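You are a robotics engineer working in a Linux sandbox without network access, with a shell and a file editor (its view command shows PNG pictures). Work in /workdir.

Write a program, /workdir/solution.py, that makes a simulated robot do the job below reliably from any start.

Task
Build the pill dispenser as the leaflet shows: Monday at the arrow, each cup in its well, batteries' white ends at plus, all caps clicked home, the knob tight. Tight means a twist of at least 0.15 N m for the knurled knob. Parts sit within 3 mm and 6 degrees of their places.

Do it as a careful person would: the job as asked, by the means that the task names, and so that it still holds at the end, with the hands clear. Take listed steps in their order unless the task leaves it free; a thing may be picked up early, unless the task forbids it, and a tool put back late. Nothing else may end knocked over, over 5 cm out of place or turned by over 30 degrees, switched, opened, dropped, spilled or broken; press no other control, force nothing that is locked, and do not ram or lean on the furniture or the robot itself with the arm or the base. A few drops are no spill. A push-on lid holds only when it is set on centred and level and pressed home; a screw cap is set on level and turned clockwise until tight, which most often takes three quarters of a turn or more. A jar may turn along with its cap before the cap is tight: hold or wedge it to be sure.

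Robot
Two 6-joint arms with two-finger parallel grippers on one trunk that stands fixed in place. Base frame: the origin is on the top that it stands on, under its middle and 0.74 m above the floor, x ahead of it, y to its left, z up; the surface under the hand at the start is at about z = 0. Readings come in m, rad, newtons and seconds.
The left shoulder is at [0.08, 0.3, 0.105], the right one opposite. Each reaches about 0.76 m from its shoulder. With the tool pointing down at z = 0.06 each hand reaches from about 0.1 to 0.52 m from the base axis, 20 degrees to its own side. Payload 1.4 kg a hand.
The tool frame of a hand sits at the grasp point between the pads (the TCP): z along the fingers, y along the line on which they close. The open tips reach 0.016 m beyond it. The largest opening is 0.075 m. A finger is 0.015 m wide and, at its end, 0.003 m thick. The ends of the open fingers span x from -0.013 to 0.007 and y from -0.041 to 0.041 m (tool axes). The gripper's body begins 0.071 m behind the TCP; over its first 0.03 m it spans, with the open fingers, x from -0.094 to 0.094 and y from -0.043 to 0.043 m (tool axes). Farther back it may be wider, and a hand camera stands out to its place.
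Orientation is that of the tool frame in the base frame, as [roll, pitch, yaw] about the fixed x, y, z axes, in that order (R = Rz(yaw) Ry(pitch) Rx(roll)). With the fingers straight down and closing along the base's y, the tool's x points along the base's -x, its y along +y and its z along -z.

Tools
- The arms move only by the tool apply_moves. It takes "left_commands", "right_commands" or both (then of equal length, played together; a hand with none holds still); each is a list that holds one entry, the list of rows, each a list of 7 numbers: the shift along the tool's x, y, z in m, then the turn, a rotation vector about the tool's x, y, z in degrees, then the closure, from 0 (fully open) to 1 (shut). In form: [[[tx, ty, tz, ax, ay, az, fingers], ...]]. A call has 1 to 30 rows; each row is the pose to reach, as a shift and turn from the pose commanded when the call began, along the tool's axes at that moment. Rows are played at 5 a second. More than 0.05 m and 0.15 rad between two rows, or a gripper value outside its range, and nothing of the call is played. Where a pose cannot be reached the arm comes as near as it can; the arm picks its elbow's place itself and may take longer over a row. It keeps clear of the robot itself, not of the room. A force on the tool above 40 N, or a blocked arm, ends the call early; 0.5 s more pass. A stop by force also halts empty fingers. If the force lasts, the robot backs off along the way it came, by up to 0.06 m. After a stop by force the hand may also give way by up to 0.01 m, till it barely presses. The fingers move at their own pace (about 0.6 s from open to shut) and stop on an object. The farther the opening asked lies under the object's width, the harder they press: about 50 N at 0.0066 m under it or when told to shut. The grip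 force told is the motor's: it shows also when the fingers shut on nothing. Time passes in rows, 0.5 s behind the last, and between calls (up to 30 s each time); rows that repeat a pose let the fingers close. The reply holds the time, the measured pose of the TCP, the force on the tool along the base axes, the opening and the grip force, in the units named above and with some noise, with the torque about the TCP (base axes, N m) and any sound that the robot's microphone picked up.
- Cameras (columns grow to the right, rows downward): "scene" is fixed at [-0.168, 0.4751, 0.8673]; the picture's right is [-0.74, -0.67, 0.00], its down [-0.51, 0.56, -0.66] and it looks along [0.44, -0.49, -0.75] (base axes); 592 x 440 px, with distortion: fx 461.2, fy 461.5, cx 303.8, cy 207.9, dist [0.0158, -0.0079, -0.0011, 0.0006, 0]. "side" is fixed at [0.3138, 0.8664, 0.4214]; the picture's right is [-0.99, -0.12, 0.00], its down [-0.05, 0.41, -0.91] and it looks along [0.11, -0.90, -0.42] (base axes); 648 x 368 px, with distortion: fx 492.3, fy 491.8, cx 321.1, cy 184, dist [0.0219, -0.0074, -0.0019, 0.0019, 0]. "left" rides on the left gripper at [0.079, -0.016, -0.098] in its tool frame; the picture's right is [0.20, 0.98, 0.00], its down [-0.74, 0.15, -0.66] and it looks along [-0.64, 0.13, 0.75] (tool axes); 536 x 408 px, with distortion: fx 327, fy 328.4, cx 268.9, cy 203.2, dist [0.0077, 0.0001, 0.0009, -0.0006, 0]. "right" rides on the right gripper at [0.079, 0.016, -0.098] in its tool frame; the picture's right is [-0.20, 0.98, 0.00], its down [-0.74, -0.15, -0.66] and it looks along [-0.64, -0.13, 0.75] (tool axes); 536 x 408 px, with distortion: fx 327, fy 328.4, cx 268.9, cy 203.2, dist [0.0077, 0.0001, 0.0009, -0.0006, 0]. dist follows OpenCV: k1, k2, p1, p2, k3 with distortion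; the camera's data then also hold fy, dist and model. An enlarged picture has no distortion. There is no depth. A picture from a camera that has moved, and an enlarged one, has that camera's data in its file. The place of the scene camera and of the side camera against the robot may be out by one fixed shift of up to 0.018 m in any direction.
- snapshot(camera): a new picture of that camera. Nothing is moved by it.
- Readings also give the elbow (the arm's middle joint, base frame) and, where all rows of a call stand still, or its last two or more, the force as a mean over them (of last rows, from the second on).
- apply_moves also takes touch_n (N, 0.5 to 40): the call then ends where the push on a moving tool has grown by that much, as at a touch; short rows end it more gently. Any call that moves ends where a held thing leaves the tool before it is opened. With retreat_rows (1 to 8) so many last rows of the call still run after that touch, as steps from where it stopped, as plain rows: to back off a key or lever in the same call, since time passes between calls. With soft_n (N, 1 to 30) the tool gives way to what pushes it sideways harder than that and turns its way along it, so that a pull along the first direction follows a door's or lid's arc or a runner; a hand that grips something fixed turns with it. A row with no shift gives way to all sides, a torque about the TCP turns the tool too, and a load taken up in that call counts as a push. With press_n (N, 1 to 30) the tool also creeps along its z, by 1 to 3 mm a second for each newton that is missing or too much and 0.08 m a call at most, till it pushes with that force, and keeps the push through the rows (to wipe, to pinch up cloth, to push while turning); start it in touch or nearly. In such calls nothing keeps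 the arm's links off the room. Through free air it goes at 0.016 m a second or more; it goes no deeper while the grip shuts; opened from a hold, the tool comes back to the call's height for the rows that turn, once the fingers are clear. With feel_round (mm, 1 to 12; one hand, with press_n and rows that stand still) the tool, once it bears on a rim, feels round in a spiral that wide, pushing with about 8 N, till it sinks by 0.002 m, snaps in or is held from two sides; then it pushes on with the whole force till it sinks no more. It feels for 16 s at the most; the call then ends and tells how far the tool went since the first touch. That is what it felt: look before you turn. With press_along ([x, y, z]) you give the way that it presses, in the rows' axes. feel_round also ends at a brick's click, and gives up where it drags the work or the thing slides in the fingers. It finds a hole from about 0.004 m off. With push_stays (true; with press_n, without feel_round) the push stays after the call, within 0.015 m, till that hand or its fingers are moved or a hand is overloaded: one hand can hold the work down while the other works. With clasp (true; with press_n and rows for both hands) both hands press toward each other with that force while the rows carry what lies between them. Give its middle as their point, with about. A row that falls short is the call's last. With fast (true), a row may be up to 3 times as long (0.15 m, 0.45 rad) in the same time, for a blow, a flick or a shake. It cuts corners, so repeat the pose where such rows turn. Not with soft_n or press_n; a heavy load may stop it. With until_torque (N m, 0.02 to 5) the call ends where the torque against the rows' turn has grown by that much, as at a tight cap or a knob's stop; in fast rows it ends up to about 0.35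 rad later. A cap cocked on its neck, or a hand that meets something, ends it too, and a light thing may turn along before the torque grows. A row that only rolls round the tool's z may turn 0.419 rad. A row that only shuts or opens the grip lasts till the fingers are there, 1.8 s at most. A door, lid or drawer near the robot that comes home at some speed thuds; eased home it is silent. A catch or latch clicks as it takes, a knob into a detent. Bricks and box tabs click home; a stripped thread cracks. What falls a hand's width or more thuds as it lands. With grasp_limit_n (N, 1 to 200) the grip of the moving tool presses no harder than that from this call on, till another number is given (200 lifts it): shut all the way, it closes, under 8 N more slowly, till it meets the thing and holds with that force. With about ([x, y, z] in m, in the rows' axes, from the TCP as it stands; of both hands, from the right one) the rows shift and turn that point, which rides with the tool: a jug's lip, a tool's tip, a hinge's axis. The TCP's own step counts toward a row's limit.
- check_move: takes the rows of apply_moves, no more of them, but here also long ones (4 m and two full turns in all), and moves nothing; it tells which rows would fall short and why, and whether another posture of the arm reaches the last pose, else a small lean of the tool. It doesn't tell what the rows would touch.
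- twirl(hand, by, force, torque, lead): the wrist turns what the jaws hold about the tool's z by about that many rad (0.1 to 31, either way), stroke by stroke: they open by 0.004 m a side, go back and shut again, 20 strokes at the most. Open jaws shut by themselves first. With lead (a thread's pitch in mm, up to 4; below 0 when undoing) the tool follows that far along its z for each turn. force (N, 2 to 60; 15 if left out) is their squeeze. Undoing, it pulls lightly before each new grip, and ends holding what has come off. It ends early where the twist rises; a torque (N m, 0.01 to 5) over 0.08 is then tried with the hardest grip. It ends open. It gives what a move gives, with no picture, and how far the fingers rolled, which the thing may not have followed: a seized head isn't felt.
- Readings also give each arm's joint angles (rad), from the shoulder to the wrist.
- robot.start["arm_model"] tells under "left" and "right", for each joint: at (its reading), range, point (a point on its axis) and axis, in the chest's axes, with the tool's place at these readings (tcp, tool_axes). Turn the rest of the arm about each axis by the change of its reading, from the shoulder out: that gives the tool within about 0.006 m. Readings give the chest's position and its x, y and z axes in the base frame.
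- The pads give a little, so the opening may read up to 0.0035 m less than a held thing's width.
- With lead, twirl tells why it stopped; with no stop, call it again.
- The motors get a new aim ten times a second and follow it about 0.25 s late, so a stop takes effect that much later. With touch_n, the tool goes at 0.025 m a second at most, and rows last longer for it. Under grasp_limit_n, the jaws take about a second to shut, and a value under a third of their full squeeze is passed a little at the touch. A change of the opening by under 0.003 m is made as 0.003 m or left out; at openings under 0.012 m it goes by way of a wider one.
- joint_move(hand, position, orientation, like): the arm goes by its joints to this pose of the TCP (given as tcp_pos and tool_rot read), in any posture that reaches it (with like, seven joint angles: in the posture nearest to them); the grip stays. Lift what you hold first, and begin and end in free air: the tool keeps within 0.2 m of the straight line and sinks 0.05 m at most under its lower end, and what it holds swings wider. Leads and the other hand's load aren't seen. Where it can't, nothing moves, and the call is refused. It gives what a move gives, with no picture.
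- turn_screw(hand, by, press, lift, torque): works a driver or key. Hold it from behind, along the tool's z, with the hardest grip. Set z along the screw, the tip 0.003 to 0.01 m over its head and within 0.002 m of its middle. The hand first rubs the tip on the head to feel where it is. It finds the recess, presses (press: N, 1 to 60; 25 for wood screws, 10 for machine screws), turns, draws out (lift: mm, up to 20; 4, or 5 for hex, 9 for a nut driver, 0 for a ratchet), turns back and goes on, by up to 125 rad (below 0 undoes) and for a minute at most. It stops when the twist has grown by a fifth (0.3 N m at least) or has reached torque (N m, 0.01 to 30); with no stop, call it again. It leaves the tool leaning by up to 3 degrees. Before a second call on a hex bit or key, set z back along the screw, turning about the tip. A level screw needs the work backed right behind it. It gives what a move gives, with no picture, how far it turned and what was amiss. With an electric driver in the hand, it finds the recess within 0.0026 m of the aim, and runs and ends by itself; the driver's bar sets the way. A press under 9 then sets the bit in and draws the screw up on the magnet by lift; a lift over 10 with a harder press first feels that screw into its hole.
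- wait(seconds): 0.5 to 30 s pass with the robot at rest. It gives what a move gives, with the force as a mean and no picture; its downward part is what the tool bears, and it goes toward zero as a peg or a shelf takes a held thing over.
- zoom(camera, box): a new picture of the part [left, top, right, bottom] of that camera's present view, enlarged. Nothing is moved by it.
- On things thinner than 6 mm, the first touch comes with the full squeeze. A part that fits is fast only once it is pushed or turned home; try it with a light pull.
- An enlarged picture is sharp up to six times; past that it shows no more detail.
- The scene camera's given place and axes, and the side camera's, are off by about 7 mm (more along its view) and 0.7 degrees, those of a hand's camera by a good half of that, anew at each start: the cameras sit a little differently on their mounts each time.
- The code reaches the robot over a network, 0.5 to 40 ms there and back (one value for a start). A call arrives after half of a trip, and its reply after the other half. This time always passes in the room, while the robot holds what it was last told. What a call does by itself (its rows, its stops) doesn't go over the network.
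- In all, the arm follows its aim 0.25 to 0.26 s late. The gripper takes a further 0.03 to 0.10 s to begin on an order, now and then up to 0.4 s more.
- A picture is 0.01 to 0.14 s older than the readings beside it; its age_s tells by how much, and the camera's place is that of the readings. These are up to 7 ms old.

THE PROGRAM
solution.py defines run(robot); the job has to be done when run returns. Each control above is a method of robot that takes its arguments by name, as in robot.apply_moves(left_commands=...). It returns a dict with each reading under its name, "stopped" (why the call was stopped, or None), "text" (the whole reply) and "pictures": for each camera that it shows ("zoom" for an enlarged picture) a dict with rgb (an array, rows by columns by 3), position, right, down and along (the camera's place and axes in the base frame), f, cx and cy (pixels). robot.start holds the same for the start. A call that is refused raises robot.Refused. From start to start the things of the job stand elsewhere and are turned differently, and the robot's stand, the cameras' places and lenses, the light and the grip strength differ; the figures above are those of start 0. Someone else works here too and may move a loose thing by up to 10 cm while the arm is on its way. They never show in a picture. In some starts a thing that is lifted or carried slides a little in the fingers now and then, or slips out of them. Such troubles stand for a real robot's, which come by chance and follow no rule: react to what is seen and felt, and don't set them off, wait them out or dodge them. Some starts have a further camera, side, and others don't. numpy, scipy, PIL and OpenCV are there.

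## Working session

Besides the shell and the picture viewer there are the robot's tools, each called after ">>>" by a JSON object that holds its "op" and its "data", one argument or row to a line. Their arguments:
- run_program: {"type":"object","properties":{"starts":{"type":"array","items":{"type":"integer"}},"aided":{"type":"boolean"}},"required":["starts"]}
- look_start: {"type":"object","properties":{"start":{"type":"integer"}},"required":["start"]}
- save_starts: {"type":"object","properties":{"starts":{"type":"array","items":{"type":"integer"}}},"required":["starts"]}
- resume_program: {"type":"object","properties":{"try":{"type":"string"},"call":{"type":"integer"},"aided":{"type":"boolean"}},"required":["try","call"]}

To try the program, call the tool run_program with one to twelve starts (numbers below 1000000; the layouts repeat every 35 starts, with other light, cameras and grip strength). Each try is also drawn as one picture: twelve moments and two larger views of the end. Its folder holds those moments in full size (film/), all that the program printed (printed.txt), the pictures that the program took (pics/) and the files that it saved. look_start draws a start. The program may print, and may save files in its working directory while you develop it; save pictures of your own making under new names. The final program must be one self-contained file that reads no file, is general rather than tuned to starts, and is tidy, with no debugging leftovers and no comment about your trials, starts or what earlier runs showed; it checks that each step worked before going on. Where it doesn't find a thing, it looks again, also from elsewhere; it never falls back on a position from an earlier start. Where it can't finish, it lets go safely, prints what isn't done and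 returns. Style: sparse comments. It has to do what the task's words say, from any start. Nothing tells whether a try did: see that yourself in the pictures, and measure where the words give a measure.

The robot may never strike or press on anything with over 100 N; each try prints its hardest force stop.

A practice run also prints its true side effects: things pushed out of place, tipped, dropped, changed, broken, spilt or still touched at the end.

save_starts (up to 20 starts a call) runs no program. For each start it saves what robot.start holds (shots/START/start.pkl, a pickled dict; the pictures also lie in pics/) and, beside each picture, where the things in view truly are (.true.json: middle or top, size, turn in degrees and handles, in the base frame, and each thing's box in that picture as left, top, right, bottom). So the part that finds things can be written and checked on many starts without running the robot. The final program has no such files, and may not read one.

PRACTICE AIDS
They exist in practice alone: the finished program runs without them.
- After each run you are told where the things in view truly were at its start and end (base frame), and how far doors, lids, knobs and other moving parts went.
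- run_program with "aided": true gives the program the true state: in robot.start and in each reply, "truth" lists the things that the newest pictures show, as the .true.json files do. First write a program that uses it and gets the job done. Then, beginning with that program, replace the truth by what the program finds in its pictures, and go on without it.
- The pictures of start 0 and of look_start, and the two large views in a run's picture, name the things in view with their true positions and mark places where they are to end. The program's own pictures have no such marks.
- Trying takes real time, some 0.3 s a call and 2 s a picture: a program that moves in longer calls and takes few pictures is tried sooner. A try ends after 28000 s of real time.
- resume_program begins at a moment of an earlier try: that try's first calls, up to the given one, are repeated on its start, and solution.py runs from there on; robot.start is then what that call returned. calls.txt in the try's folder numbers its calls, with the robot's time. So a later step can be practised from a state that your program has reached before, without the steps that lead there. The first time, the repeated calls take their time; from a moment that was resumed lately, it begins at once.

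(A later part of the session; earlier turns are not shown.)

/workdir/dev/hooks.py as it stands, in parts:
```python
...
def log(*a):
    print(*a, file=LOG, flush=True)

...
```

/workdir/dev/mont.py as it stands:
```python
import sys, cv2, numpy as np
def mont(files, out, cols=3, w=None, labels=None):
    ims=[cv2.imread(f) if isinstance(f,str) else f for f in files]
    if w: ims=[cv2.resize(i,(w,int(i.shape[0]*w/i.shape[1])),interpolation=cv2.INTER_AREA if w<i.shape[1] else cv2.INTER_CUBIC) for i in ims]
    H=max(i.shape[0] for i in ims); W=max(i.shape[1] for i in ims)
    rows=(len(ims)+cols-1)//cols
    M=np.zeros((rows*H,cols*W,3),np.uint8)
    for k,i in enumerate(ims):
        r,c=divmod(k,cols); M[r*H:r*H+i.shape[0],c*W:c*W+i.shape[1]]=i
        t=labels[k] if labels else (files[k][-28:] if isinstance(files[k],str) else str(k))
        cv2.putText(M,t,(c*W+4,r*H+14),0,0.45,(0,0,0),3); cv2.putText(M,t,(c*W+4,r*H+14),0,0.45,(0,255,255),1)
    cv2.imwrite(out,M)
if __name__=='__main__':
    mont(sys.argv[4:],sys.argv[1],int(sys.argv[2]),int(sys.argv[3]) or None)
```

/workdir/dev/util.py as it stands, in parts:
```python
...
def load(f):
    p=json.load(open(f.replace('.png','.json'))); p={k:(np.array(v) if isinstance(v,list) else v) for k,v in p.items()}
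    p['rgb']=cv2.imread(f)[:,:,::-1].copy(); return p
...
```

View /workdir/v/a.png

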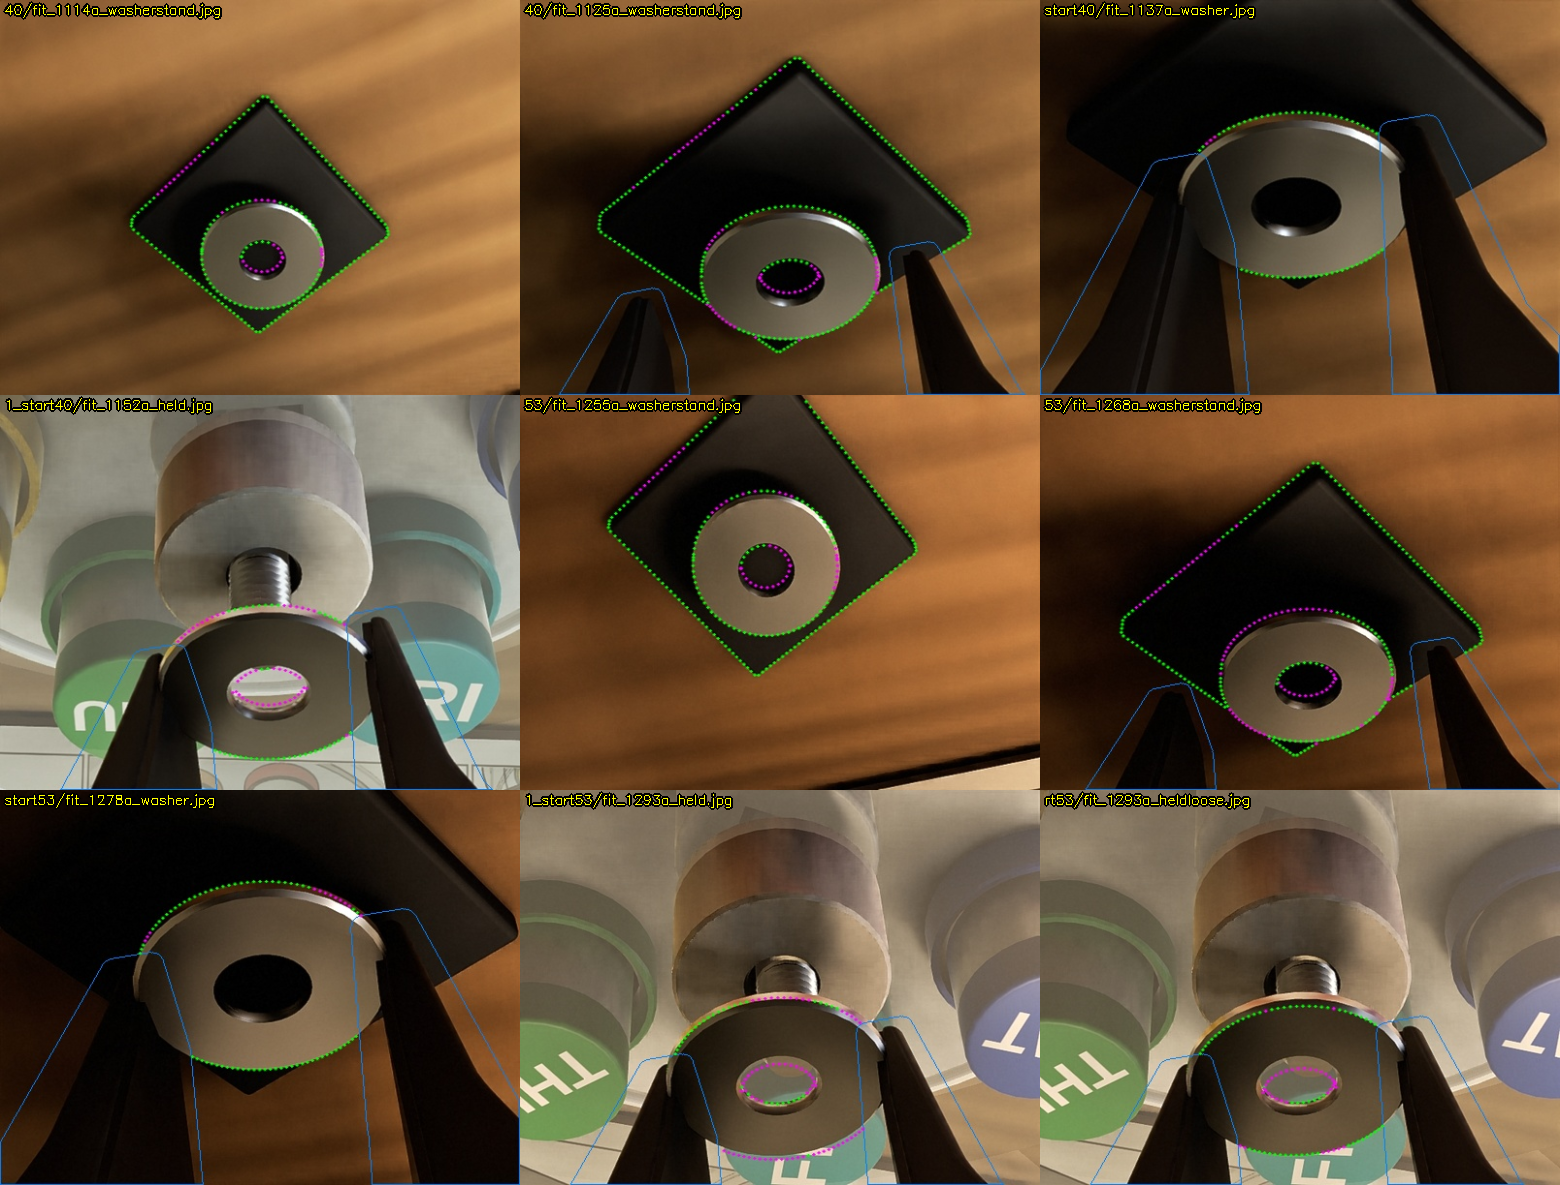

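```bash
cd /workdir; cat > dev/stat.py <<'EOF'
import re,glob,sys,collections,numpy as np
np.set_printoptions(precision=1,suppress=True,linewidth=200)
num=lambda s:np.array([float(x) for x in re.findall(r'-?\d+\.\d',s)])
A=collections.defaultdict(list);B=collections.defaultdict(list);C=collections.defaultdict(list);D=collections.defaultdict(list)
for f in sorted(sum([glob.glob('/workdir/runs/%s_*/log.txt'%r) for r in sys.argv[1:]],[])):
    part=None
    for l in open(f):
        m=re.match(r'## (.*) (left|right) tilt (-?\d+)',l)
        if m: part=m[1] if 'cup' not in m[1] or 'wheel' in m[1] else 'cup'; k=0; j=0; tilt=int(m[3])
        m=re.match(r'\s+\d+ refit ([a-zA-Z ]+) (\d\.\d+) n \d+ (.*)',l)
        if m and part and k<2: (A,B)[k][part].append(num(m[3])[2]); k+=1
        if 'seen rel' in l and 'TRUE' in l:
            j+=1
            a,b=l.split('TRUE'); d=num(a)[:3]-num(b)[:3]
            if j==2: C[part].append(d[2]); D[part].append(np.hypot(*d[:2]))
for p in A: print('%-14s first z %5.1f ±%.1f  second %5.1f ±%.1f | seen-true z %5.1f ±%.1f  xy %.1f max %.1f n %d'%(p,np.mean(A[p]),np.std(A[p]),np.mean(B[p]),np.std(B[p]),np.mean(C[p]),np.std(C[p]),np.mean(D[p]),np.max(D[p] or [0]),len(C[p])))
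EOF
python dev/stat.py 031; echo; python dev/stat.py 022 024; python - <<'EOF'
import json,glob
for f in glob.glob('/workdir/shots/5/pics/*scene*.true.json'):
    for t in json.load(open(f))['things']: print(t['name'],t['size'],t['foot_top_z'])
EOF
```

```text
battery        first z   2.7 ±2.2  second   0.3 ±1.0 | seen-true z   2.2 ±0.5  xy 1.4 max 2.4 n 22
alarm lens     first z   1.8 ±2.7  second   0.4 ±0.6 | seen-true z   0.9 ±1.0  xy 1.6 max 2.6 n 11
battery hatch  first z   2.7 ±1.8  second  -0.2 ±0.7 | seen-true z   1.2 ±0.3  xy 0.9 max 2.4 n 11
cup wheel      first z   0.1 ±2.0  second   0.4 ±0.7 | seen-true z   0.1 ±0.6  xy 1.0 max 2.5 n 11
cup            first z   0.1 ±1.8  second   0.0 ±0.5 | seen-true z   0.4 ±0.6  xy 1.4 max 5.6 n 77
cover          first z  -0.7 ±2.7  second   0.1 ±0.5 | seen-true z   1.7 ±1.1  xy 1.0 max 2.0 n 12
washer         first z  -5.1 ±1.4  second   1.9 ±0.9 | seen-true z  -1.8 ±1.2  xy 3.9 max 4.7 n 10
knob           first z  -0.8 ±2.7  second  -1.3 ±1.0 | seen-true z  -1.2 ±0.0  xy 1.6 max 1.6 n 1
window lid     first z   2.4 ±2.3  second   0.4 ±0.5 | seen-true z  -0.1 ±0.6  xy 1.7 max 2.5 n 4

battery        first z   2.7 ±2.0  second   0.1 ±1.3 | seen-true z   1.9 ±1.0  xy 1.4 max 3.8 n 20
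alarm lens     first z   2.0 ±1.7  second   0.1 ±0.5 | seen-true z   0.9 ±0.5  xy 1.8 max 2.3 n 8
battery hatch  first z   3.0 ±1.7  second  -0.5 ±0.6 | seen-true z   1.1 ±0.3  xy 0.8 max 1.3 n 7
cup wheel      first z  -1.0 ±1.5  second   0.1 ±0.5 | seen-true z   0.5 ±0.5  xy 1.5 max 3.2 n 7
cup            first z   0.1 ±1.9  second   0.0 ±0.6 | seen-true z   0.4 ±0.6  xy 1.9 max 5.3 n 28
cover          first z  -0.8 ±1.7  second   0.1 ±0.3 | seen-true z   1.8 ±0.4  xy 1.8 max 2.1 n 3
washer         first z  -3.2 ±0.9  second   1.6 ±1.2 | seen-true z   1.2 ±1.0  xy 1.2 max 2.2 n 2
knob           first z  -1.9 ±0.7  second  -1.4 ±0.5 | seen-true z   nan ±nan  xy nan max 0.0 n 0
window lid     first z  -1.8 ±0.6  second  -0.3 ±0.1 | seen-true z   0.3 ±0.4  xy 1.3 max 1.5 n 2
dispenser base [0.184, 0.264, 0.1] [0.0, 0.1]
monday dose cup [0.03, 0.03, 0.032] [0.0, 0.032]
tuesday dose cup [0.03, 0.03, 0.032] [0.0, 0.032]
wednesday dose cup [0.03, 0.03, 0.032] [0.0, 0.032]
thursday dose cup [0.03, 0.03, 0.032] [0.0, 0.032]
friday dose cup [0.03, 0.03, 0.032] [0.0, 0.032]
saturday dose cup [0.03, 0.03, 0.032] [0.0, 0.032]
sunday dose cup [0.03, 0.03, 0.032] [0.0, 0.032]
cup wheel [0.16, 0.16, 0.03] [0.0, 0.03]
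dispenser cover [0.174, 0.187, 0.058] [0.0, 0.058]
cover washer [0.026, 0.026, 0.002] [0.012, 0.014]
dispenser battery [0.05, 0.014, 0.014] [0.0, 0.014]
dispenser battery [0.05, 0.014, 0.014] [0.0, 0.014]
battery hatch [0.064, 0.057, 0.021] [0.0, 0.021]
alarm lens [0.029, 0.029, 0.024] [0.0, 0.025]
window lid [0.042, 0.042, 0.023] [0.0, 0.023]
numpy/_core/fromnumeric.py:3860: RuntimeWarning: Mean of empty slice.
  return _methods._mean(a, axis=axis, dtype=dtype,
numpy/_core/_methods.py:144: RuntimeWarning: invalid value encountered in scalar divide
  ret = ret.dtype.type(ret / rcount)
numpy/_core/_methods.py:222: RuntimeWarning: Degrees of freedom <= 0 for slice
  ret = _var(a, axis=axis, dtype=dtype, out=out, ddof=ddof,
numpy/_core/_methods.py:180: RuntimeWarning: invalid value encountered in divide
  arrmean = um.true_divide(arrmean, div, out=arrmean,
numpy/_core/_methods.py:214: RuntimeWarning: invalid value encountered in scalar divide
  ret = ret.dtype.type(ret / rcount)
```

```bash
cd /workdir; echo == 36; sed -n '/== state 11/,$p' runs/031_start36/log.txt | cut -c1-190 | head -30; echo == 44;  sed -n '/== state 11/,/== state 12/p' runs/031_start44/log.txt | grep -v "grip loose\|lower True" | cut -c1-160 | head -90
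```

```text
== 36
== state 11 call 1128 t 631
  1135 refit cover 0.60 n 508 [  0.0   0.0  -0.0 | -0.0  0.0   0.5]
## cover right tilt 36 shunned 0 final True call 1137 t 639 real 1619 cpu 91
  1141 refit cover 0.68 n 436 [  1.2  -1.7  -2.6 | -0.3  0.0  -0.2]
  1149 lower True to 15.5 [ -0.3  -0.6  15.6 | -0.1  0.1  -0.1] [ 6.3 -1.4  0.9]
  1150 refit cover 0.64 n 576 [  0.2   0.1   0.7 | -0.3 -0.1  -0.1]
  1156 lower True to 1.5 [ -0.7  -0.5   0.8 |  0.2  0.1  -0.2] [ 2.1  0.2 -1. ]
  1162 refit cover 0.64 n 636 [ -0.4  -0.0  -0.6 | -0.3  0.0   0.0]
  took: gap 26.6 grip vs plan [  0.9   0.4   1.9 | -0.0  0.5  -0.0]
  1168 grip 0.15 n 410 [ -0.1   0.4   0.3 | -0.1 -0.1   0.2] gap 26.5
  1168 grip loose 0.46 n 402 [  4.9  -1.3   3.6 |  0.9  0.9  -0.5] gap 26.5
  1168 refit base 0.59 n 170 [  1.4  -1.2  -1.1 | -0.1 -0.1  -0.3]
    seen rel [ -7.5  -4.1  76.3 | -2.0  1.7   0.6] TRUE [ -4.6  -2.2  66.0 |  0.0  0.0  -2.0]
   [1170 apply_moves] stopped in row 1 (right hand): the held thing left the tool; the commanded pose is now the measured one
!! Lost('the cover is not where it was') persist>fit_in>insert>approach>lower>glide>follow>follow>play call 1170
!! Trouble('the cover is not to be found') persist>fit_in>locate>find call 1381
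!! Trouble('the cover is not to be found') persist>fit_in>locate>find call 1572
!! Trouble('the cover is not to be found') persist>fit_in>locate>find call 1770
== 44
== state 11 call 1321 t 774
  1325 refit cover 0.63 n 564 [ -0.0  -0.0  -0.0 | -0.0  0.0  -0.0]
## cover right tilt -20 shunned 0 final True call 1327 t 779 real 1827 cpu 113
  1331 refit cover 0.57 n 620 [  0.4   2.0  -1.0 | -0.3  0.2   0.1]
  1340 refit cover 0.56 n 596 [  0.4   0.0   0.0 | -0.3  0.1   0.1]
  1354 refit cover 0.55 n 533 [ -0.0   0.0  -0.5 | -0.3  0.2  -0.1]
  took: gap 27.4 grip vs plan [  0.1  -0.0   0.8 | -0.0 -0.3   0.1]
   [1356 apply_moves] stopped in row 4 (right hand): the held thing left the tool; the commanded pose is now the measured one
!! Lost('the cover is not where it was') persist>fit_in>fetch>rise>glide>follow>follow>play call 1356
  found cover [ 0.49 -0.39] call 1360
  1364 refit cover 0.66 n 533 [ -0.0  -0.0  -0.0 | -0.0 -0.0   0.0]
## cover right tilt -20 shunned 0 final True call 1366 t 805 real 1863 cpu 116
  1370 refit cover 0.57 n 613 [  0.4   2.0  -1.4 | -0.3  0.2   0.1]
  1379 refit cover 0.55 n 594 [  0.2  -0.1  -0.3 | -0.3  0.2   0.0]
  1391 refit cover 0.56 n 530 [ -0.2  -0.7   0.3 | -0.3  0.2  -0.2]
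  took: gap 27.4 grip vs plan [  0.1   0.0   0.4 | -0.1 -0.3   0.2]
  1399 grip 0.43 n 404 [  1.2   0.1   0.3 | -0.0  0.4  -0.0] gap 26.6
  1399 refit base 0.46 n 457 [ -0.2  -1.3   0.3 | -0.1  0.1   0.5]
    seen rel [ -2.8  -0.2  83.5 |  0.5  0.7  -0.8] TRUE [ -2.5   0.2  81.0 |  0.0  0.0  -7.0]
  1410 grip 0.40 n 400 [  0.1   0.0   0.1 |  0.0 -0.2   0.0] gap 26.6
  1410 refit base 0.45 n 525 [  0.2  -0.4  -0.3 | -0.1  0.1  -0.2]
    seen rel [ -2.1  -1.3  33.9 | -0.1  0.6   0.1] TRUE [ -1.5  -0.7  32.0 |  0.0  0.0  -6.0]
  1440 lower False to -6.5 [  0.2   0.2   8.4 |  0.2 -0.1   0.0] [ 0.4 -0.1  2. ]
  1451 grip 0.33 n 399 [ -2.2  -0.1  -0.7 |  0.1 -1.6   0.1] gap 26.6
  1451 refit base 0.46 n 531 [ -0.2   0.7  -0.3 | -0.1  0.3   0.1]
    seen rel [ -1.3   3.2  33.2 |  1.1  1.0  -0.1] TRUE [ -0.5   3.3  26.0 |  0.0  0.0  -6.0]
  1473 lower False to -6.5 [ -0.4   0.7  18.3 |  0.1 -0.0  -0.1] [1.8 3.3 0.2]
  1478 grip 0.37 n 399 [ -0.6   0.1  -0.3 |  0.1 -0.4   0.0] gap 26.6
  1478 refit base 0.47 n 520 [  0.2  -0.9   0.7 | -0.1  0.2  -0.1]
    seen rel [ -0.3   2.1  33.2 |  0.5  0.4   0.2] TRUE [  0.5   2.3  29.0 |  0.0  0.0  -6.0]
  1504 lower False to -6.5 [ -2.1   1.2   4.9 | -0.2  0.2   0.3] [0.8 1.6 4.2]
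  1517 grip 0.37 n 400 [ -1.3   0.1  -0.5 |  0.0 -0.9  -0.0] gap 26.6
  1517 refit base 0.46 n 516 [ -1.0   0.8  -0.8 | -0.1  0.2   0.1]
    seen rel [ -0.6   0.4  33.8 |  0.5  0.8  -0.2] TRUE [  0.5   0.2  28.0 |  0.0  0.0  -7.0]
  1543 lower False to -6.5 [  0.5  -0.0   5.5 | -0.3  0.1   0.0] [1.8 1.5 3. ]
  1556 grip 0.37 n 409 [ -0.9   0.1  -0.4 |  0.1 -0.7   0.1] gap 26.6
  1556 refit base 0.45 n 515 [  0.6  -0.7   0.3 | -0.1  0.3  -0.2]
    seen rel [ -3.3   1.1  33.3 |  0.2  0.8   0.2] TRUE [ -1.5   1.3  27.0 |  0.0  0.0  -6.0]
  1568 lower False to -6.5 [ -0.4   0.5  30.5 |  0.1  0.1   0.2] [0.4 4.6 3.9]
  1575 grip 0.38 n 405 [ -0.1   0.0  -0.1 |  0.1 -0.1   0.0] gap 26.6
  1575 refit base 0.46 n 505 [ -0.5   0.2   0.3 | -0.1  0.2   0.0]
    seen rel [ -1.1  -1.0  29.1 |  0.0  0.3   0.2] TRUE [  0.5  -0.7  24.0 |  0.0  0.0  -6.0]
  1593 lower False to -6.5 [  0.4   0.3  19.9 |  0.2 -0.4  -0.2] [ 0.3 -0.6  0.9]
!! Trouble("the cover doesn't go in") persist>fit_in>insert call 1595
## cover right tilt -20 shunned 1 final True call 1600 t 924 real 2126 cpu 124
  1604 grip 0.36 n 413 [ -0.0   0.0  -0.1 |  0.0 -0.1   0.0] gap 26.6
  1604 refit base 0.45 n 467 [  1.3  -1.7   0.5 | -0.1  0.1  -0.2]
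    seen rel [ -5.5   1.8  85.3 |  0.3  0.7   0.1] TRUE [ -3.5   2.3  80.0 |  0.0  0.0  -6.0]
  1615 grip 0.38 n 406 [  0.0  -0.0   0.1 |  0.1  0.0   0.1] gap 26.6
  1615 refit base 0.47 n 504 [ -0.6   0.8  -0.4 | -0.1  0.2   0.1]
    seen rel [ -0.4  -0.3  33.7 |  0.3 -0.2  -0.3] TRUE [  1.5   0.2  29.0 |  0.0  0.0  -7.0]
  1643 lower False to -6.5 [ -1.3   0.0   4.8 | -0.0  0.3   0.1] [0.2 1.9 4.7]
  1656 grip 0.38 n 404 [ -0.5   0.0  -0.2 |  0.1 -0.3   0.0] gap 26.6
  1656 refit base 0.45 n 506 [  0.1  -0.7  -0.2 | -0.1  0.2  -0.1]
    seen rel [ -1.7  -0.2  33.2 |  0.2  0.5   0.1] TRUE [  0.5   0.2  28.0 |  0.0  0.0  -7.0]
  1688 lower False to -6.5 [ -1.7   0.6   4.9 |  0.2  0.2  -0.0] [-0.7  1.2  2.7]
  1701 grip 0.38 n 404 [ -0.1  -0.0  -0.1 |  0.1 -0.1   0.0] gap 26.6
  1701 refit base 0.46 n 504 [ -0.0   0.4  -0.0 | -0.1  0.2   0.1]
    seen rel [ -0.5   0.9  33.5 |  0.4  0.1   0.1] TRUE [  1.5   1.2  28.0 |  0.0  0.0  -7.0]
  1711 lower False to -6.5 [ -0.5   0.7  30.5 | -0.0 -0.1  -0.1] [-0.2  1.2  2. ]
  1716 grip 0.40 n 404 [ -0.0   0.0   0.0 |  0.2 -0.1  -0.1] gap 26.3
  1716 refit base 0.47 n 494 [ -1.3   1.3   0.7 | -0.1  0.2   0.2]
    seen rel [ -0.1  -2.9  31.1 | -0.1  0.2   0.1] TRUE [  1.5  -2.8  27.0 |  0.0  0.0  -7.0]
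  1748 lower False to -6.5 [ -0.8   0.2   4.3 | -0.2  0.2   0.0] [0.2 0.1 1.9]
  1761 grip 0.39 n 408 [ -0.3   0.0  -0.1 |  0.0 -0.2   0.1] gap 26.3
  1761 refit base 0.46 n 521 [ -0.1  -0.4  -0.9 | -0.1  0.2   0.0]
    seen rel [ -2.2   1.9  35.5 |  0.3  0.2   0.1] TRUE [ -0.5   2.2  30.0 |  0.0  0.0  -7.0]
  1773 lower False to -6.5 [  2.4   1.3  31.1 |  0.1 -0.8   0.1] [0.4 2.  4.1]
  1780 grip 0.39 n 405 [ -0.0   0.0  -0.0 |  0.0 -0.1   0.1] gap 26.3
  1780 refit base 0.45 n 509 [  0.4   0.1   0.9 | -0.1  0.2  -0.0]
    seen rel [ -1.0  -0.1  30.8 |  0.2  0.2  -0.1] TRUE [  1.5   0.2  26.0 |  0.0  0.0  -7.0]
  1814 lower False to -6.5 [  0.0  -0.9   3.6 | -0.3 -0.2  -0.0] [0.4 1.5 6.1]
!! Trouble("the cover doesn't go in") persist>fit_in>insert call 1822
  1832 grip 0.41 n 527 [ -0.5  -0.0  -0.3 | -0.1 -0.6  -0.0] gap 26.3
  1852 lower False to -12.5 [  0.1  -0.8   1.0 |  0.1 -0.2  -0.2] [-1.1  1.5  2.5]
  put down at [ 0.44 -0.42] call 1857
  1861 refit cover 0.62 n 554 [ -0.0  -0.0  -0.0 | -0.0  0.0  -0.0]
## cover right tilt 20 shunned 2 final True call 1863 t 1057 real 2436 cpu 131
  1867 refit cover 0.55 n 521 [ -0.0   1.6  -1.2 | -0.3  0.3   0.1]
  1876 refit cover 0.51 n 584 [  0.4   0.0   0.0 | -0.3  0.2  -0.1]
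  1888 refit cover 0.54 n 591 [ -0.9  -1.2   0.2 | -0.4  0.3  -0.1]
  took: gap 28.0 grip vs plan [  2.2   0.3   0.7 | -0.1  0.6   0.4]
  1894 grip 0.53 n 435 [  0.2   0.0  -0.1 | -0.0  0.2   0.1] gap 28.0
  1894 refit base 0.54 n 301 [  1.2  -0.8  -1.3 | -0.1 -0.0  -0.0]
    seen rel [ -4.4   2.8  88.6 |  0.5  0.8   0.1] TRUE [ -3.5   3.0  86.0 |  0.0  0.0   0.0]
  1905 grip 0.49 n 447 [  0.1   0.0  -0.1 | -0.1  0.1  -0.0] gap 28.0
  1905 refit base 0.42 n 452 [ -0.1   0.3   1.5 | -0.0  0.2  -0.0]
    seen rel [ -2.9  -0.1  28.4 | -0.4  0.4   0.2] TRUE [ -1.5   0.0  27.0 |  0.0  0.0   0.0]
  1941 lower False to -6.5 [ -0.9  -0.2  -0.3 | -0.0  0.0  -0.1] [2.6 2.  3.9]
  1948 grip 0.43 n 282 [  1.2  -0.3  -0.9 |  0.2  0.6  -0.2] gap 27.7
```

```bash
cd /workdir; ls runs/031_start36 | grep -v fit_ | head -30; ls runs/031_start36/pics | wc -l; ls runs/031_start36/pics | grep png | sed -n '150,175p' | tr '\n' ' '; ls runs/031_start36/fit_11[4-7]*
```

```text
fits.pkl
log.txt
pics
printed.txt
solution.py
state_0.pkl
state_1.pkl
state_10.pkl
state_11.pkl
state_2.pkl
state_3.pkl
state_4.pkl
state_5.pkl
state_6.pkl
state_7.pkl
state_8.pkl
state_9.pkl
state_survey.pkl
588
1718_zoom.png 1725_zoom.png 1729_zoom.png 172_zoom.png 1733_zoom.png 1737_zoom.png 1741_zoom.png 1747_zoom.png 1752_zoom.png 1759_zoom.png 1763_zoom.png 1770_zoom.png 1774_zoom.png 1778_zoom.png 1784_zoom.png 1791_zoom.png 1798_zoom.png 1806_zoom.png 1810_zoom.png 1817_zoom.png 1821_zoom.png 1828_zoom.png 1832_zoom.png 1839_zoom.png 183_zoom.png 1843_zoom.png runs/031_start36/fit_1141a_cover.jpg
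runs/031_start36/fit_1150a_cover.jpg
runs/031_start36/fit_1162a_cover.jpg
runs/031_start36/fit_1168a_base.jpg
runs/031_start36/fit_1168a_held.jpg
runs/031_start36/fit_1168a_heldloose.jpg
runs/031_start36/fit_117a_held.jpg
runs/031_start36/fit_117a_heldloose.jpg
```

```bash
cd /workdir/runs/031_start36; ls pics | grep png | sort -n | awk -F_ '$1>1160 && $1<1215' | tr '\n' ' '; F=$(ls pics | grep png | sort -n | awk -F_ '$1>1170 && $1<1215' | head -6 | sed 's/^/pics\//'); python ../../dev/mont.py ../../v/a.png 3 520 fit_1162a_cover.jpg fit_1168a_held.jpg fit_1168a_heldloose.jpg $F
```

```text
1164_zoom.png 1165_zoom.png 1171_zoom.png 1178_zoom.png 1185_zoom.png 1194_zoom.png 1206_zoom.png 1212_zoom.png 
```

View /workdir/v/a.png

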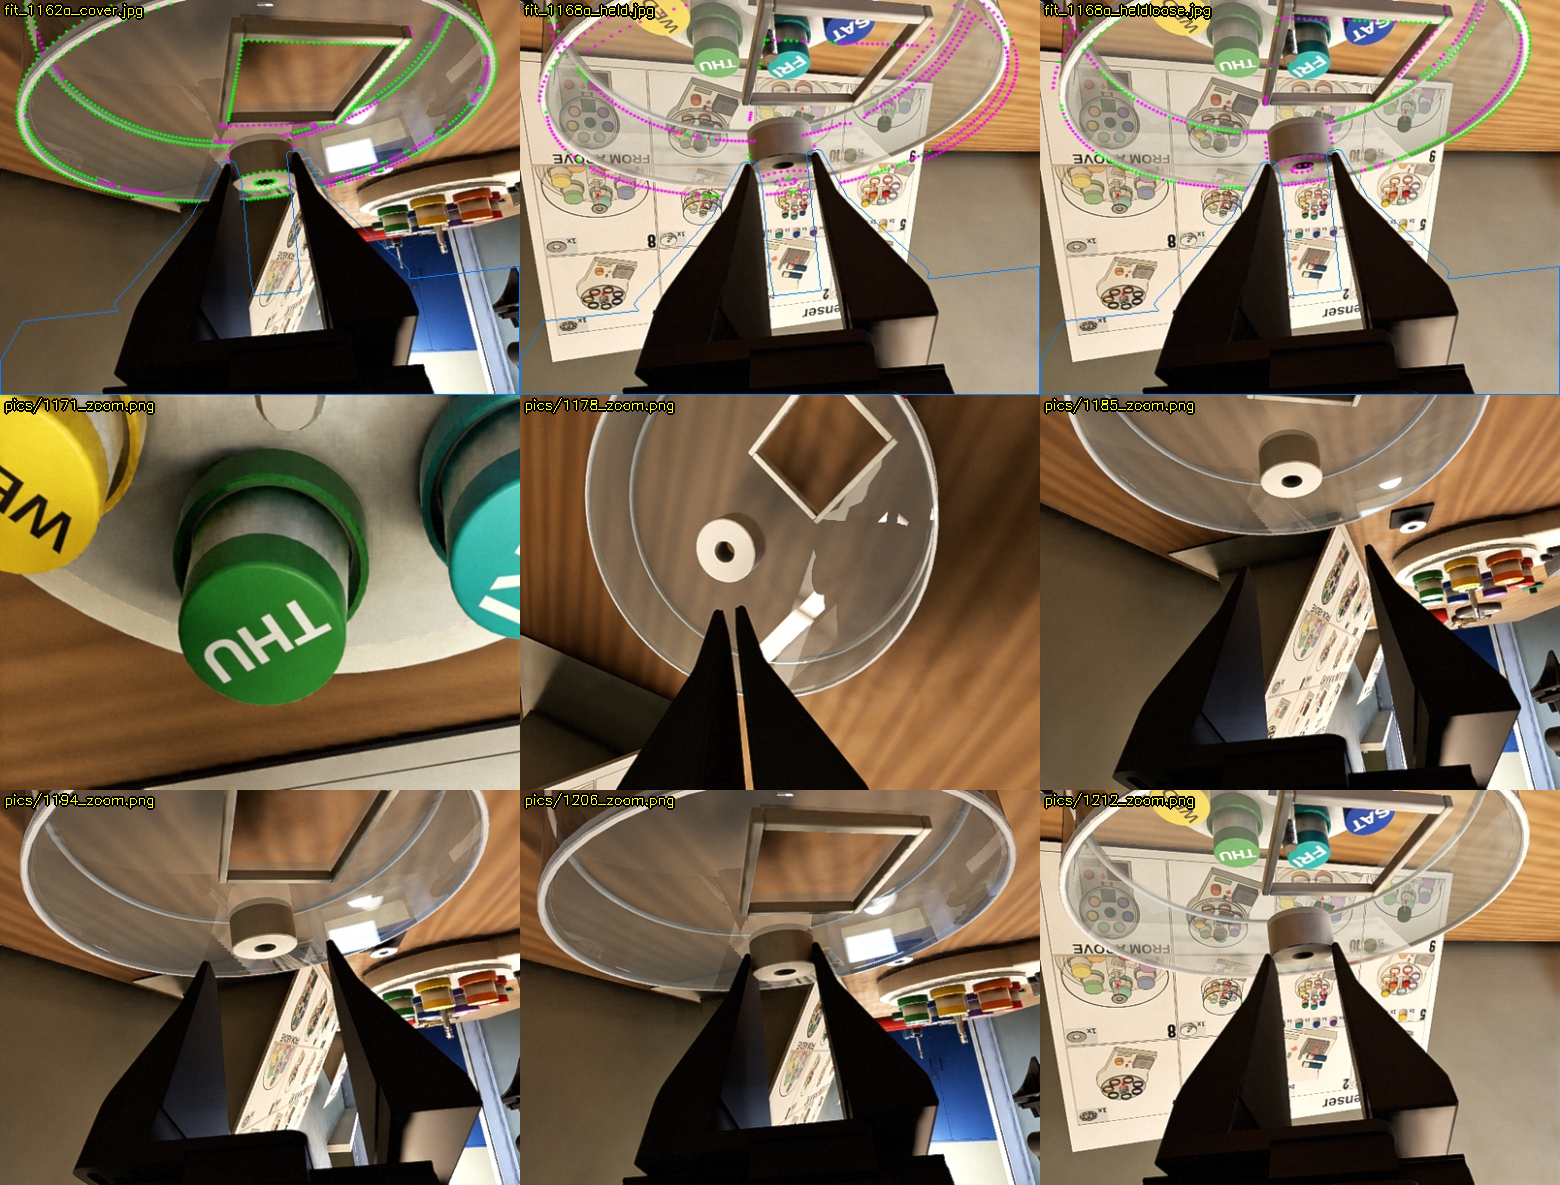

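```bash
cd /workdir/runs/031_start36; F=$(ls pics | grep png | sort -n | awk -F_ '$1>1213' | head -30 | awk 'NR%3==1' | head -9| sed 's/^/pics\//'); python ../../dev/mont.py ../../v/a.png 3 520 $F; grep -h "took\|grip" log.txt | grep -v "^##" | awk '{print}' | grep loose | cut -c1-100 | awk '$4>0.45' | head -40
```

```text
  117 grip loose 0.69 n 72 [  0.2   0.3  -0.8 | -0.0 -1.1   0.0] gap 13.0
  183 grip loose 0.68 n 47 [ -0.7  -0.2   0.5 | -0.0 -2.2  -0.1] gap 13.2
  195 grip loose 0.63 n 53 [  0.1  -0.1  -0.6 | -0.0 -1.7  -0.1] gap 13.2
  211 grip loose 0.66 n 45 [  1.0  -0.0  -1.5 | -0.0  1.4  -0.0] gap 13.2
  256 grip loose 0.64 n 50 [ -0.7  -0.1   0.5 | -0.0 -2.8  -0.0] gap 13.0
  268 grip loose 0.60 n 56 [ -0.2   0.2  -0.2 |  0.0 -1.1   0.3] gap 13.0
  284 grip loose 0.65 n 43 [ -0.8   0.0   0.7 | -0.0 -0.3  -0.0] gap 13.0
  331 grip loose 0.66 n 57 [ -0.7  -0.0   1.1 | -0.0 -1.7  -0.0] gap 27.7
  343 grip loose 0.53 n 62 [  0.0  -0.0  -0.2 | -0.0  0.9  -0.0] gap 27.7
  361 grip loose 0.63 n 58 [ -0.0   0.0   0.1 | -0.0  0.4  -0.0] gap 27.7
  410 grip loose 0.63 n 150 [  0.4  -0.2  -0.3 | -0.1  0.5   0.1] gap 56.6
  422 grip loose 0.62 n 160 [  0.1   0.0  -0.1 | -0.0  0.1  -0.0] gap 56.6
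  448 grip loose 0.79 n 150 [ -0.3   0.1   0.3 |  0.0 -0.2  -0.0] gap 56.6
  496 grip loose 0.84 n 579 [  0.0  -0.0   0.1 | -0.0  0.2  -0.1] gap 28.8
  507 grip loose 0.83 n 551 [ -0.0  -0.0   0.0 |  0.0 -0.0  -0.0] gap 28.8
  534 grip loose 0.83 n 507 [  0.0  -0.0   0.0 |  0.1  0.0  -0.0] gap 28.8
  574 grip loose 0.67 n 82 [ -0.8   0.1   0.9 |  0.0 -0.3  -0.0] gap 29.1
  586 grip loose 0.49 n 108 [  0.6  -0.1  -0.4 |  0.1  0.5  -0.0] gap 29.1
  608 grip loose 0.61 n 64 [  0.6  -0.0  -0.4 |  0.0  0.6  -0.0] gap 29.0
  650 grip loose 0.65 n 78 [ -0.8   0.1   1.0 |  0.0 -0.4  -0.0] gap 29.0
  678 grip loose 0.65 n 68 [  0.0   0.0   0.1 |  0.0  0.2  -0.0] gap 29.0
  720 grip loose 0.59 n 87 [ -1.0   0.1   1.2 |  0.0 -0.5  -0.0] gap 29.0
  732 grip loose 0.48 n 116 [  0.2  -0.1  -0.3 |  0.1  0.1  -0.0] gap 29.0
  754 grip loose 0.72 n 67 [  0.4  -0.0  -0.4 |  0.0  0.2  -0.0] gap 29.0
  826 grip loose 0.64 n 65 [  0.4  -0.1  -0.4 |  0.1  0.4  -0.0] gap 29.1
  936 grip loose 0.56 n 79 [ -1.0   0.1   1.4 |  0.0 -0.5  -0.0] gap 29.1
  948 grip loose 0.52 n 109 [  0.1  -0.0  -0.1 |  0.0  0.1  -0.0] gap 29.1
  964 grip loose 0.68 n 64 [ -0.3   0.0   0.4 |  0.0 -0.1  -0.0] gap 29.1
  1006 grip loose 0.54 n 86 [  0.2  -0.0   5.2 |  0.0 -1.6  -0.0] gap 28.8
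  1018 grip loose 0.47 n 126 [  1.5   0.0  -1.4 | -0.0  1.2   0.0] gap 28.8
  1040 grip loose 0.66 n 72 [  1.7  -0.0  -1.6 | -0.0  1.5   0.0] gap 28.8
  1088 grip loose 0.57 n 85 [ -1.6  -0.0   1.6 |  0.1 -1.1  -0.0] gap 29.1
  1100 grip loose 0.54 n 102 [  0.7  -0.1  -0.7 |  0.0  0.6  -0.0] gap 29.1
  1122 grip loose 0.59 n 48 [  0.2   0.0  -0.2 |  0.0  0.2  -0.0] gap 29.1
  1168 grip loose 0.46 n 402 [  4.9  -1.3   3.6 |  0.9  0.9  -0.5] gap 26.5
```

View /workdir/v/a.png

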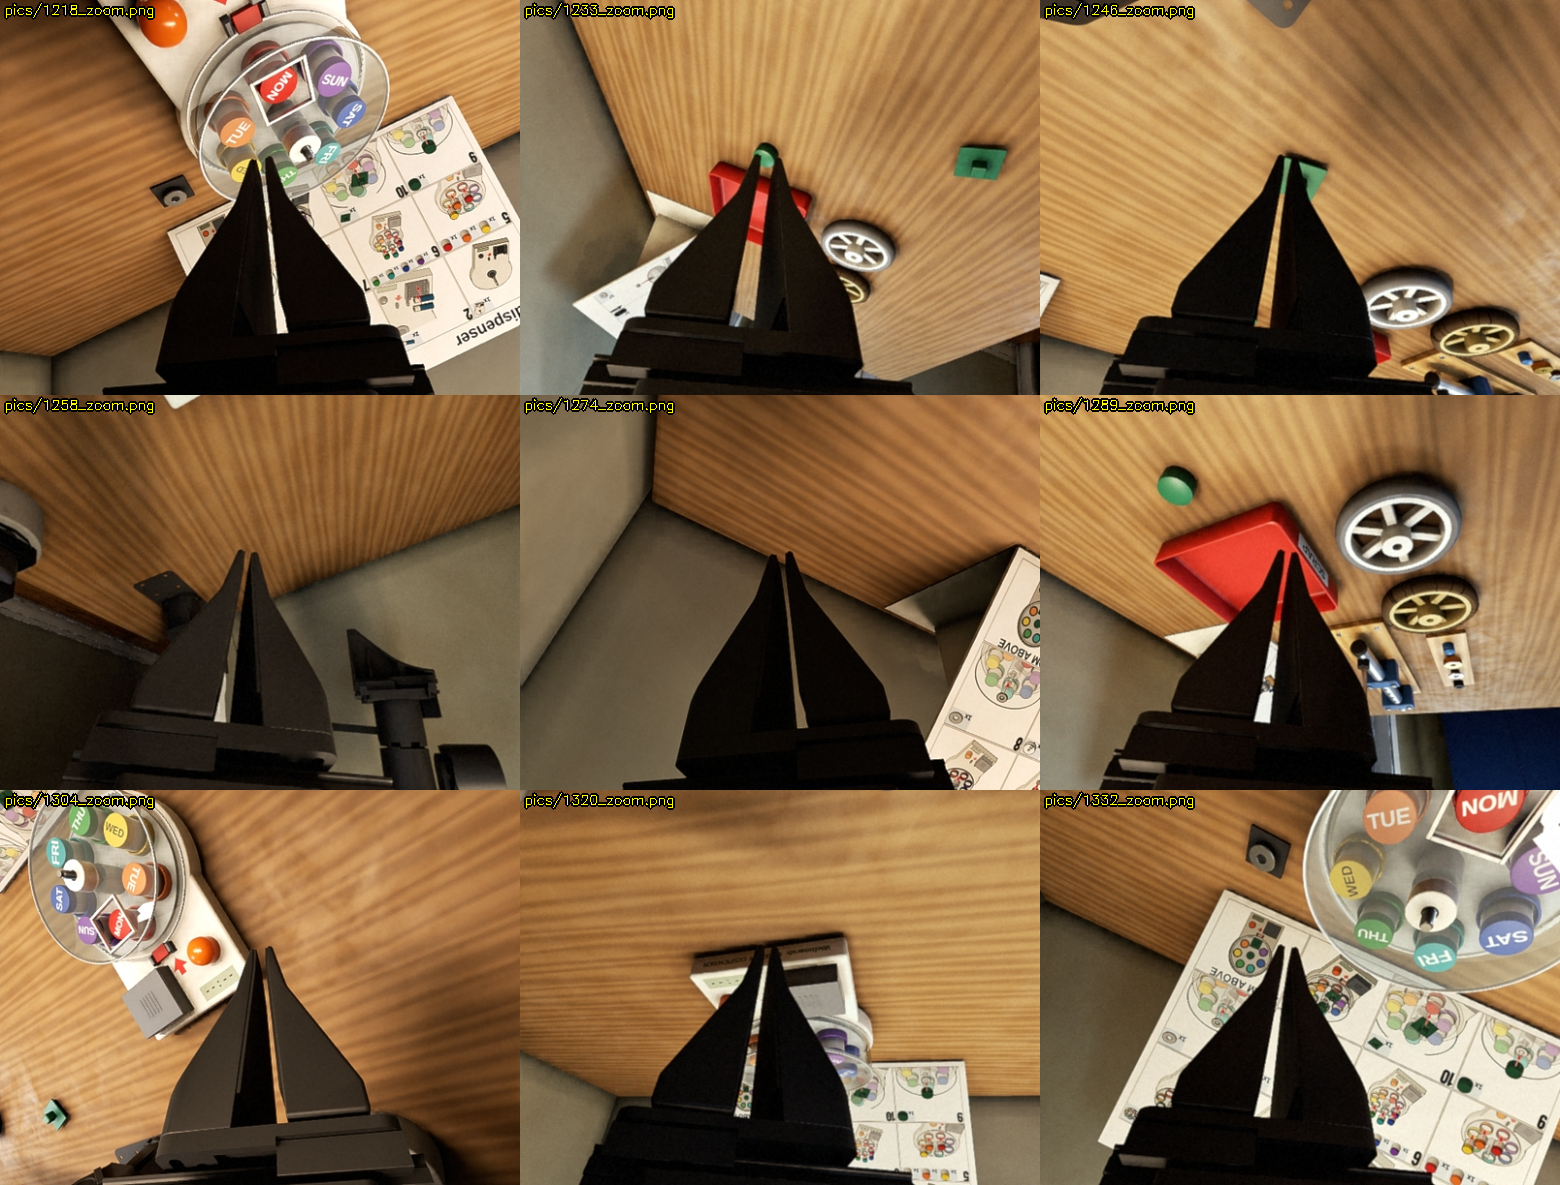

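```bash
cd /workdir; python - <<'EOF'
import re,glob,numpy as np
num=lambda s:np.array([float(x) for x in re.findall(r'-?\d+\.\d',s)])
for f in sorted(glob.glob('/workdir/runs/02[24]_*/log.txt')+glob.glob('/workdir/runs/031_*/log.txt')):
    part=None;out=[]
    for l in open(f):
        m=re.match(r'## (.*) (left|right) tilt (-?\d+)',l)
        if m: part=m[1]; j=0; tilt=m[3]
        m=re.match(r'\s+(\d+) grip (loose )?(\d\.\d+) n \d+ (.*)',l)
        if m and not m[2]: firm=float(m[3]); j+=1
        if m and m[2]:
            d=num(m[4])
            if float(m[3])>max(firm+0.15,0.4) and part!='washer': out.append('%s#%d t%s %.2f>%s x%.1f z%.1f r%.1f'%(part[:9],j,tilt,firm,m[3],d[0],d[2],d[4]))
        if 'left the tool' in l: out.append('OUT '+part)
    print(f.split('/')[3],'; '.join(out))
EOF
```

```text
022_start0 
022_start1 
022_start10 
022_start13 
022_start14 
022_start15 
022_start16 
022_start2 
022_start20 
022_start5 
022_start6 
022_start8 
024_start0 
024_start1 
024_start13 battery#1 t12 0.50>0.68 x1.4 z-1.6 r0.3
024_start15 
024_start16 alarm len#2 t12 0.42>0.61 x0.5 z-1.7 r-3.0; Saturday #1 t28 0.54>0.72 x-1.6 z2.2 r-0.4
024_start2 
024_start20 battery#3 t12 0.46>0.70 x-1.5 z0.0 r0.2; alarm len#1 t20 0.12>0.69 x-1.4 z-2.7 r4.0; alarm len#2 t20 0.53>0.71 x-0.5 z-1.3 r-6.6; Saturday #1 t20 0.44>0.61 x-1.7 z2.1 r-0.7
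024_start5 battery#3 t6 0.53>0.71 x-0.6 z-0.2 r0.4; battery#2 t6 0.61>0.86 x1.8 z-2.4 r2.5; alarm len#1 t28 0.58>0.76 x-1.2 z1.9 r1.5; Wednesday#2 t6 0.34>0.50 x3.8 z0.3 r3.1
024_start6 battery#1 t12 0.52>0.71 x2.1 z-2.3 r2.1
024_start8 
031_start35 
031_start36 Friday cu#1 t12 0.07>0.54 x0.2 z5.2 r-1.6; cover#1 t36 0.15>0.46 x4.9 z3.6 r0.9; OUT coverTraceback (most recent call last):
  File "<stdin>", line 12, in <module>
TypeError: 'NoneType' object is not subscriptable
```

```bash
cd /workdir; cat > dev/slides.py <<'EOF'
import re,glob,sys,numpy as np
num=lambda s:np.array([float(x) for x in re.findall(r'-?\d+\.\d',s)])
for f in sorted(sum([glob.glob('/workdir/runs/%s_*/log.txt'%r) for r in sys.argv[1:]],[])):
    part='';out=[]
    for l in open(f):
        m=re.match(r'## (.*) (left|right) tilt (-?\d+)',l)
        if m: part=m[1]; j=0; tilt=m[3]
        if l.startswith('## makeshift'): part='mk'; j=0; tilt='?'
        m=re.match(r'\s+(\d+) grip (loose )?(\d\.\d+) n \d+ (.*)',l)
        if m and not m[2]: firm=float(m[3]); j+=1
        if m and m[2]:
            d=num(m[4])
            if float(m[3])>max(firm+0.15,0.4) and (part!='washer' or j==1): out.append('%s#%d@%s t%s %.2f>%s x%.1f z%.1f r%.1f'%(part[:9],j,m[1],tilt,firm,m[3],d[0],d[2],d[4]))
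        if 'left the tool' in l: out.append('OUT '+part)
    print(f.split('/')[3],'; '.join(out))
EOF
python dev/slides.py 031; for s in 40 42 48 52 53; do echo "== $s"; sed -n '/== state 12/,$p' runs/031_start$s/log.txt | grep -v "stops so far\|check_move\|lower True\|grip loose\|refit base" | awk '/^!!/{c++} c<2' | tail -9 | cut -c1-170; done
```

```text
031_start35 
031_start36 Friday cu#1@1006 t12 0.07>0.54 x0.2 z5.2 r-1.6; cover#1@1168 t36 0.15>0.46 x4.9 z3.6 r0.9; OUT cover
031_start39 mk#1@182 t? 0.35>0.53 x2.3 z-2.3 r-1.4; battery#1@323 t0 0.36>0.76 x2.4 z-2.5 r2.0; alarm len#1@408 t0 0.49>0.73 x-2.1 z3.1 r-1.8
031_start40 battery#3@230 t6 0.65>0.82 x1.6 z-1.7 r1.7; alarm len#2@289 t28 0.49>0.70 x-0.7 z-0.4 r-4.8
031_start41 alarm len#1@311 t-28 0.52>0.78 x-1.7 z0.4 r-5.6
031_start42 battery#1@142 t-10 0.58>0.77 x1.5 z-1.3 r2.3; OUT washer
031_start44 battery#1@288 t12 0.31>0.71 x3.7 z-3.2 r-0.1; OUT cover
031_start46 
031_start48 battery#2@301 t12 0.57>0.78 x1.9 z-2.1 r0.6
031_start50 
031_start52 battery#1@166 t6 0.54>0.72 x1.4 z-1.3 r1.0
031_start53 battery#2@130 t0 0.59>0.88 x2.3 z-2.6 r1.9
== 40
    seen rel [  0.0  -0.5  16.5 | -0.1  0.0   0.3] TRUE [ -4.8   0.3  19.0 |  0.0  0.0  33.0]
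  1230 lower False to -2.5 [  1.1  -0.1   9.3 |  0.2 -0.4  -0.1] [1.3 1.3 4.1]
  1238 grip 0.48 n 85 [ -0.1  -0.1  -0.1 |  0.1 -0.1  -0.0] gap 23.5
    seen rel [  0.4  -0.5  18.1 | -0.2  0.1  -0.1] TRUE [ -4.7   1.3  21.0 |  0.0  0.0  32.0]
  1252 lower False to -2.5 [ -0.4   0.3   4.3 |  0.0 -0.3   0.0] [ 1.8 -0.1  5.8]
  1254 grip 0.33 n 74 [  0.9  -0.0   0.6 | -0.0 -0.1   0.0] gap 23.5
    seen rel [ -3.1   2.3   7.3 | -12.0 -20.8  -0.1] TRUE [ -8.8   0.7   2.0 |  0.0  0.0  29.0]
  1258 lower False to 17.5 [ -2.3   0.1  23.3 |  1.3 -4.5  -0.2] [-7.1 -2.1 -2.7]
!! Trouble('something is in the way') persist>fit_in>insert>approach call 1258
== 42
    seen rel [  1.1   0.2  19.3 |  0.1  0.1   0.0] TRUE [ -4.0   1.4  19.0 |  0.0  0.0  21.0]
  1729 lower False to -2.5 [  0.2  -0.4  11.0 | -0.1 -0.1   0.0] [1.2 0.9 5.4]
  1737 grip 0.15 n 87 [ -0.8   0.1  -0.6 |  0.0 -0.1   0.0] gap 25.0
    seen rel [ -0.5  -0.4  19.3 | -8.1 -6.8   0.1] TRUE [ -5.0   0.4  15.0 |  0.0  0.0  21.0]
  1755 lower False to -2.5 [  1.8  -0.4   6.9 | -0.3 -0.5   0.0] [ 0.5 -0.7  3.9]
  1763 grip 0.02 n 96 [ -0.0   0.0  -0.0 |  0.0  0.0  -0.0] gap 24.5
    seen rel [ -0.1  -0.4  18.3 |  0.2  0.1   0.1] TRUE [ -4.0   0.4   6.0 |  0.0  0.0  14.0]
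   [1781 apply_moves] stopped in row 1 (left hand): the held thing left the tool; the commanded pose is now the measured one
!! Lost('the washer is not where it was') persist>fit_in>insert>lower>glide>follow>follow>play call 1781
== 48
    seen rel [  0.9   0.1  20.5 | -0.1 -0.2   0.0] TRUE [ -5.0  -1.0  22.0 |  0.0  0.0   6.0]
  1430 lower False to -2.5 [  0.7   0.6  10.9 |  0.2 -0.5   0.1] [6.3 4.2 5.5]
  1438 grip 0.40 n 89 [ -0.0   0.0   0.0 | -0.0 -0.0   0.0] gap 23.5
    seen rel [ -0.7  -0.8  15.6 |  0.1 -0.0  -0.0] TRUE [ -4.0  -3.0  18.0 |  0.0  0.0   6.0]
  1450 lower False to -2.5 [  0.4  -0.1  10.1 |  0.2 -0.5   0.1] [-1.6 -1.9  1.1]
  1458 grip 0.41 n 88 [ -0.0   0.0   0.0 | -0.0 -0.0   0.0] gap 23.5
    seen rel [ -1.5  -0.9  17.8 |  0.1  0.2  -0.1] TRUE [ -4.0  -3.0  20.0 |  0.0  0.0   6.0]
  1476 lower False to -2.5 [  1.3   0.9   1.6 |  0.4 -0.4   0.1] [ 1.3 -0.1  4.1]
!! Trouble("the washer doesn't go in") persist>fit_in>insert call 1478
== 52
    seen rel [  0.7   0.5  16.6 | -0.3 -0.1  -0.4] TRUE [ -2.0   0.0  14.0 |  0.0  0.0  58.0]
  1410 lower False to -2.5 [  0.7   0.2   6.9 |  0.0 -0.3  -0.0] [2.3 1.  6.5]
  1418 grip 0.41 n 101 [  0.1   0.0  -0.0 |  0.1 -0.2  -0.0] gap 25.1
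    seen rel [  0.2   1.1  17.4 | -0.2 -0.2   0.1] TRUE [ -3.0   0.0  15.0 |  0.0  0.0  59.0]
  1428 lower False to -2.5 [ -0.1   0.3   8.8 |  0.2 -0.1   0.1] [0.7 0.4 3.7]
  1436 grip 0.11 n 95 [  0.1  -0.1   0.1 | -0.0 -0.0   0.0] gap 24.8
    seen rel [ -1.4   1.5  22.1 | -11.4 -13.7  -0.1] TRUE [ -2.0  -1.0   6.0 |  0.0  0.0  41.0]
  1450 lower False to -2.5 [ -2.5  -1.7  11.7 | -0.1  0.1  -0.2] [-2.4 -0.2  0.6]
!! Trouble("the washer doesn't go in") persist>fit_in>insert call 1452
== 53
    seen rel [ -1.5   0.0  17.9 | -2.3 -4.2  -0.0] TRUE [ -6.0  -4.0  19.0 |  0.0  0.0  50.0]
  1365 lower False to -2.5 [ -0.5  -0.1   8.6 | -0.0  0.0   0.1] [1.6 0.5 4.6]
  1373 grip 0.43 n 103 [ -0.0  -0.0   0.0 | -0.1 -0.0   0.0] gap 23.6
    seen rel [ -1.9  -0.2  17.2 |  0.1  0.2  -0.4] TRUE [ -6.0  -3.0  21.0 |  0.0  0.0  50.0]
  1383 lower False to -2.5 [ -0.0  -0.9   8.6 |  0.0 -0.1  -0.1] [2.3 1.1 2.1]
  1391 grip 0.42 n 105 [ -0.0   0.0  -0.0 | -0.0 -0.1   0.0] gap 23.6
    seen rel [ -0.8  -0.2  17.3 |  0.0  0.1  -0.0] TRUE [ -5.0  -3.0  21.0 |  0.0  0.0  50.0]
  1401 lower False to -2.5 [  0.4  -0.3   8.5 |  0.1 -0.1  -0.1] [ 0.1 -0.1  5.5]
!! Trouble("the washer doesn't go in") persist>fit_in>insert call 1403
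```

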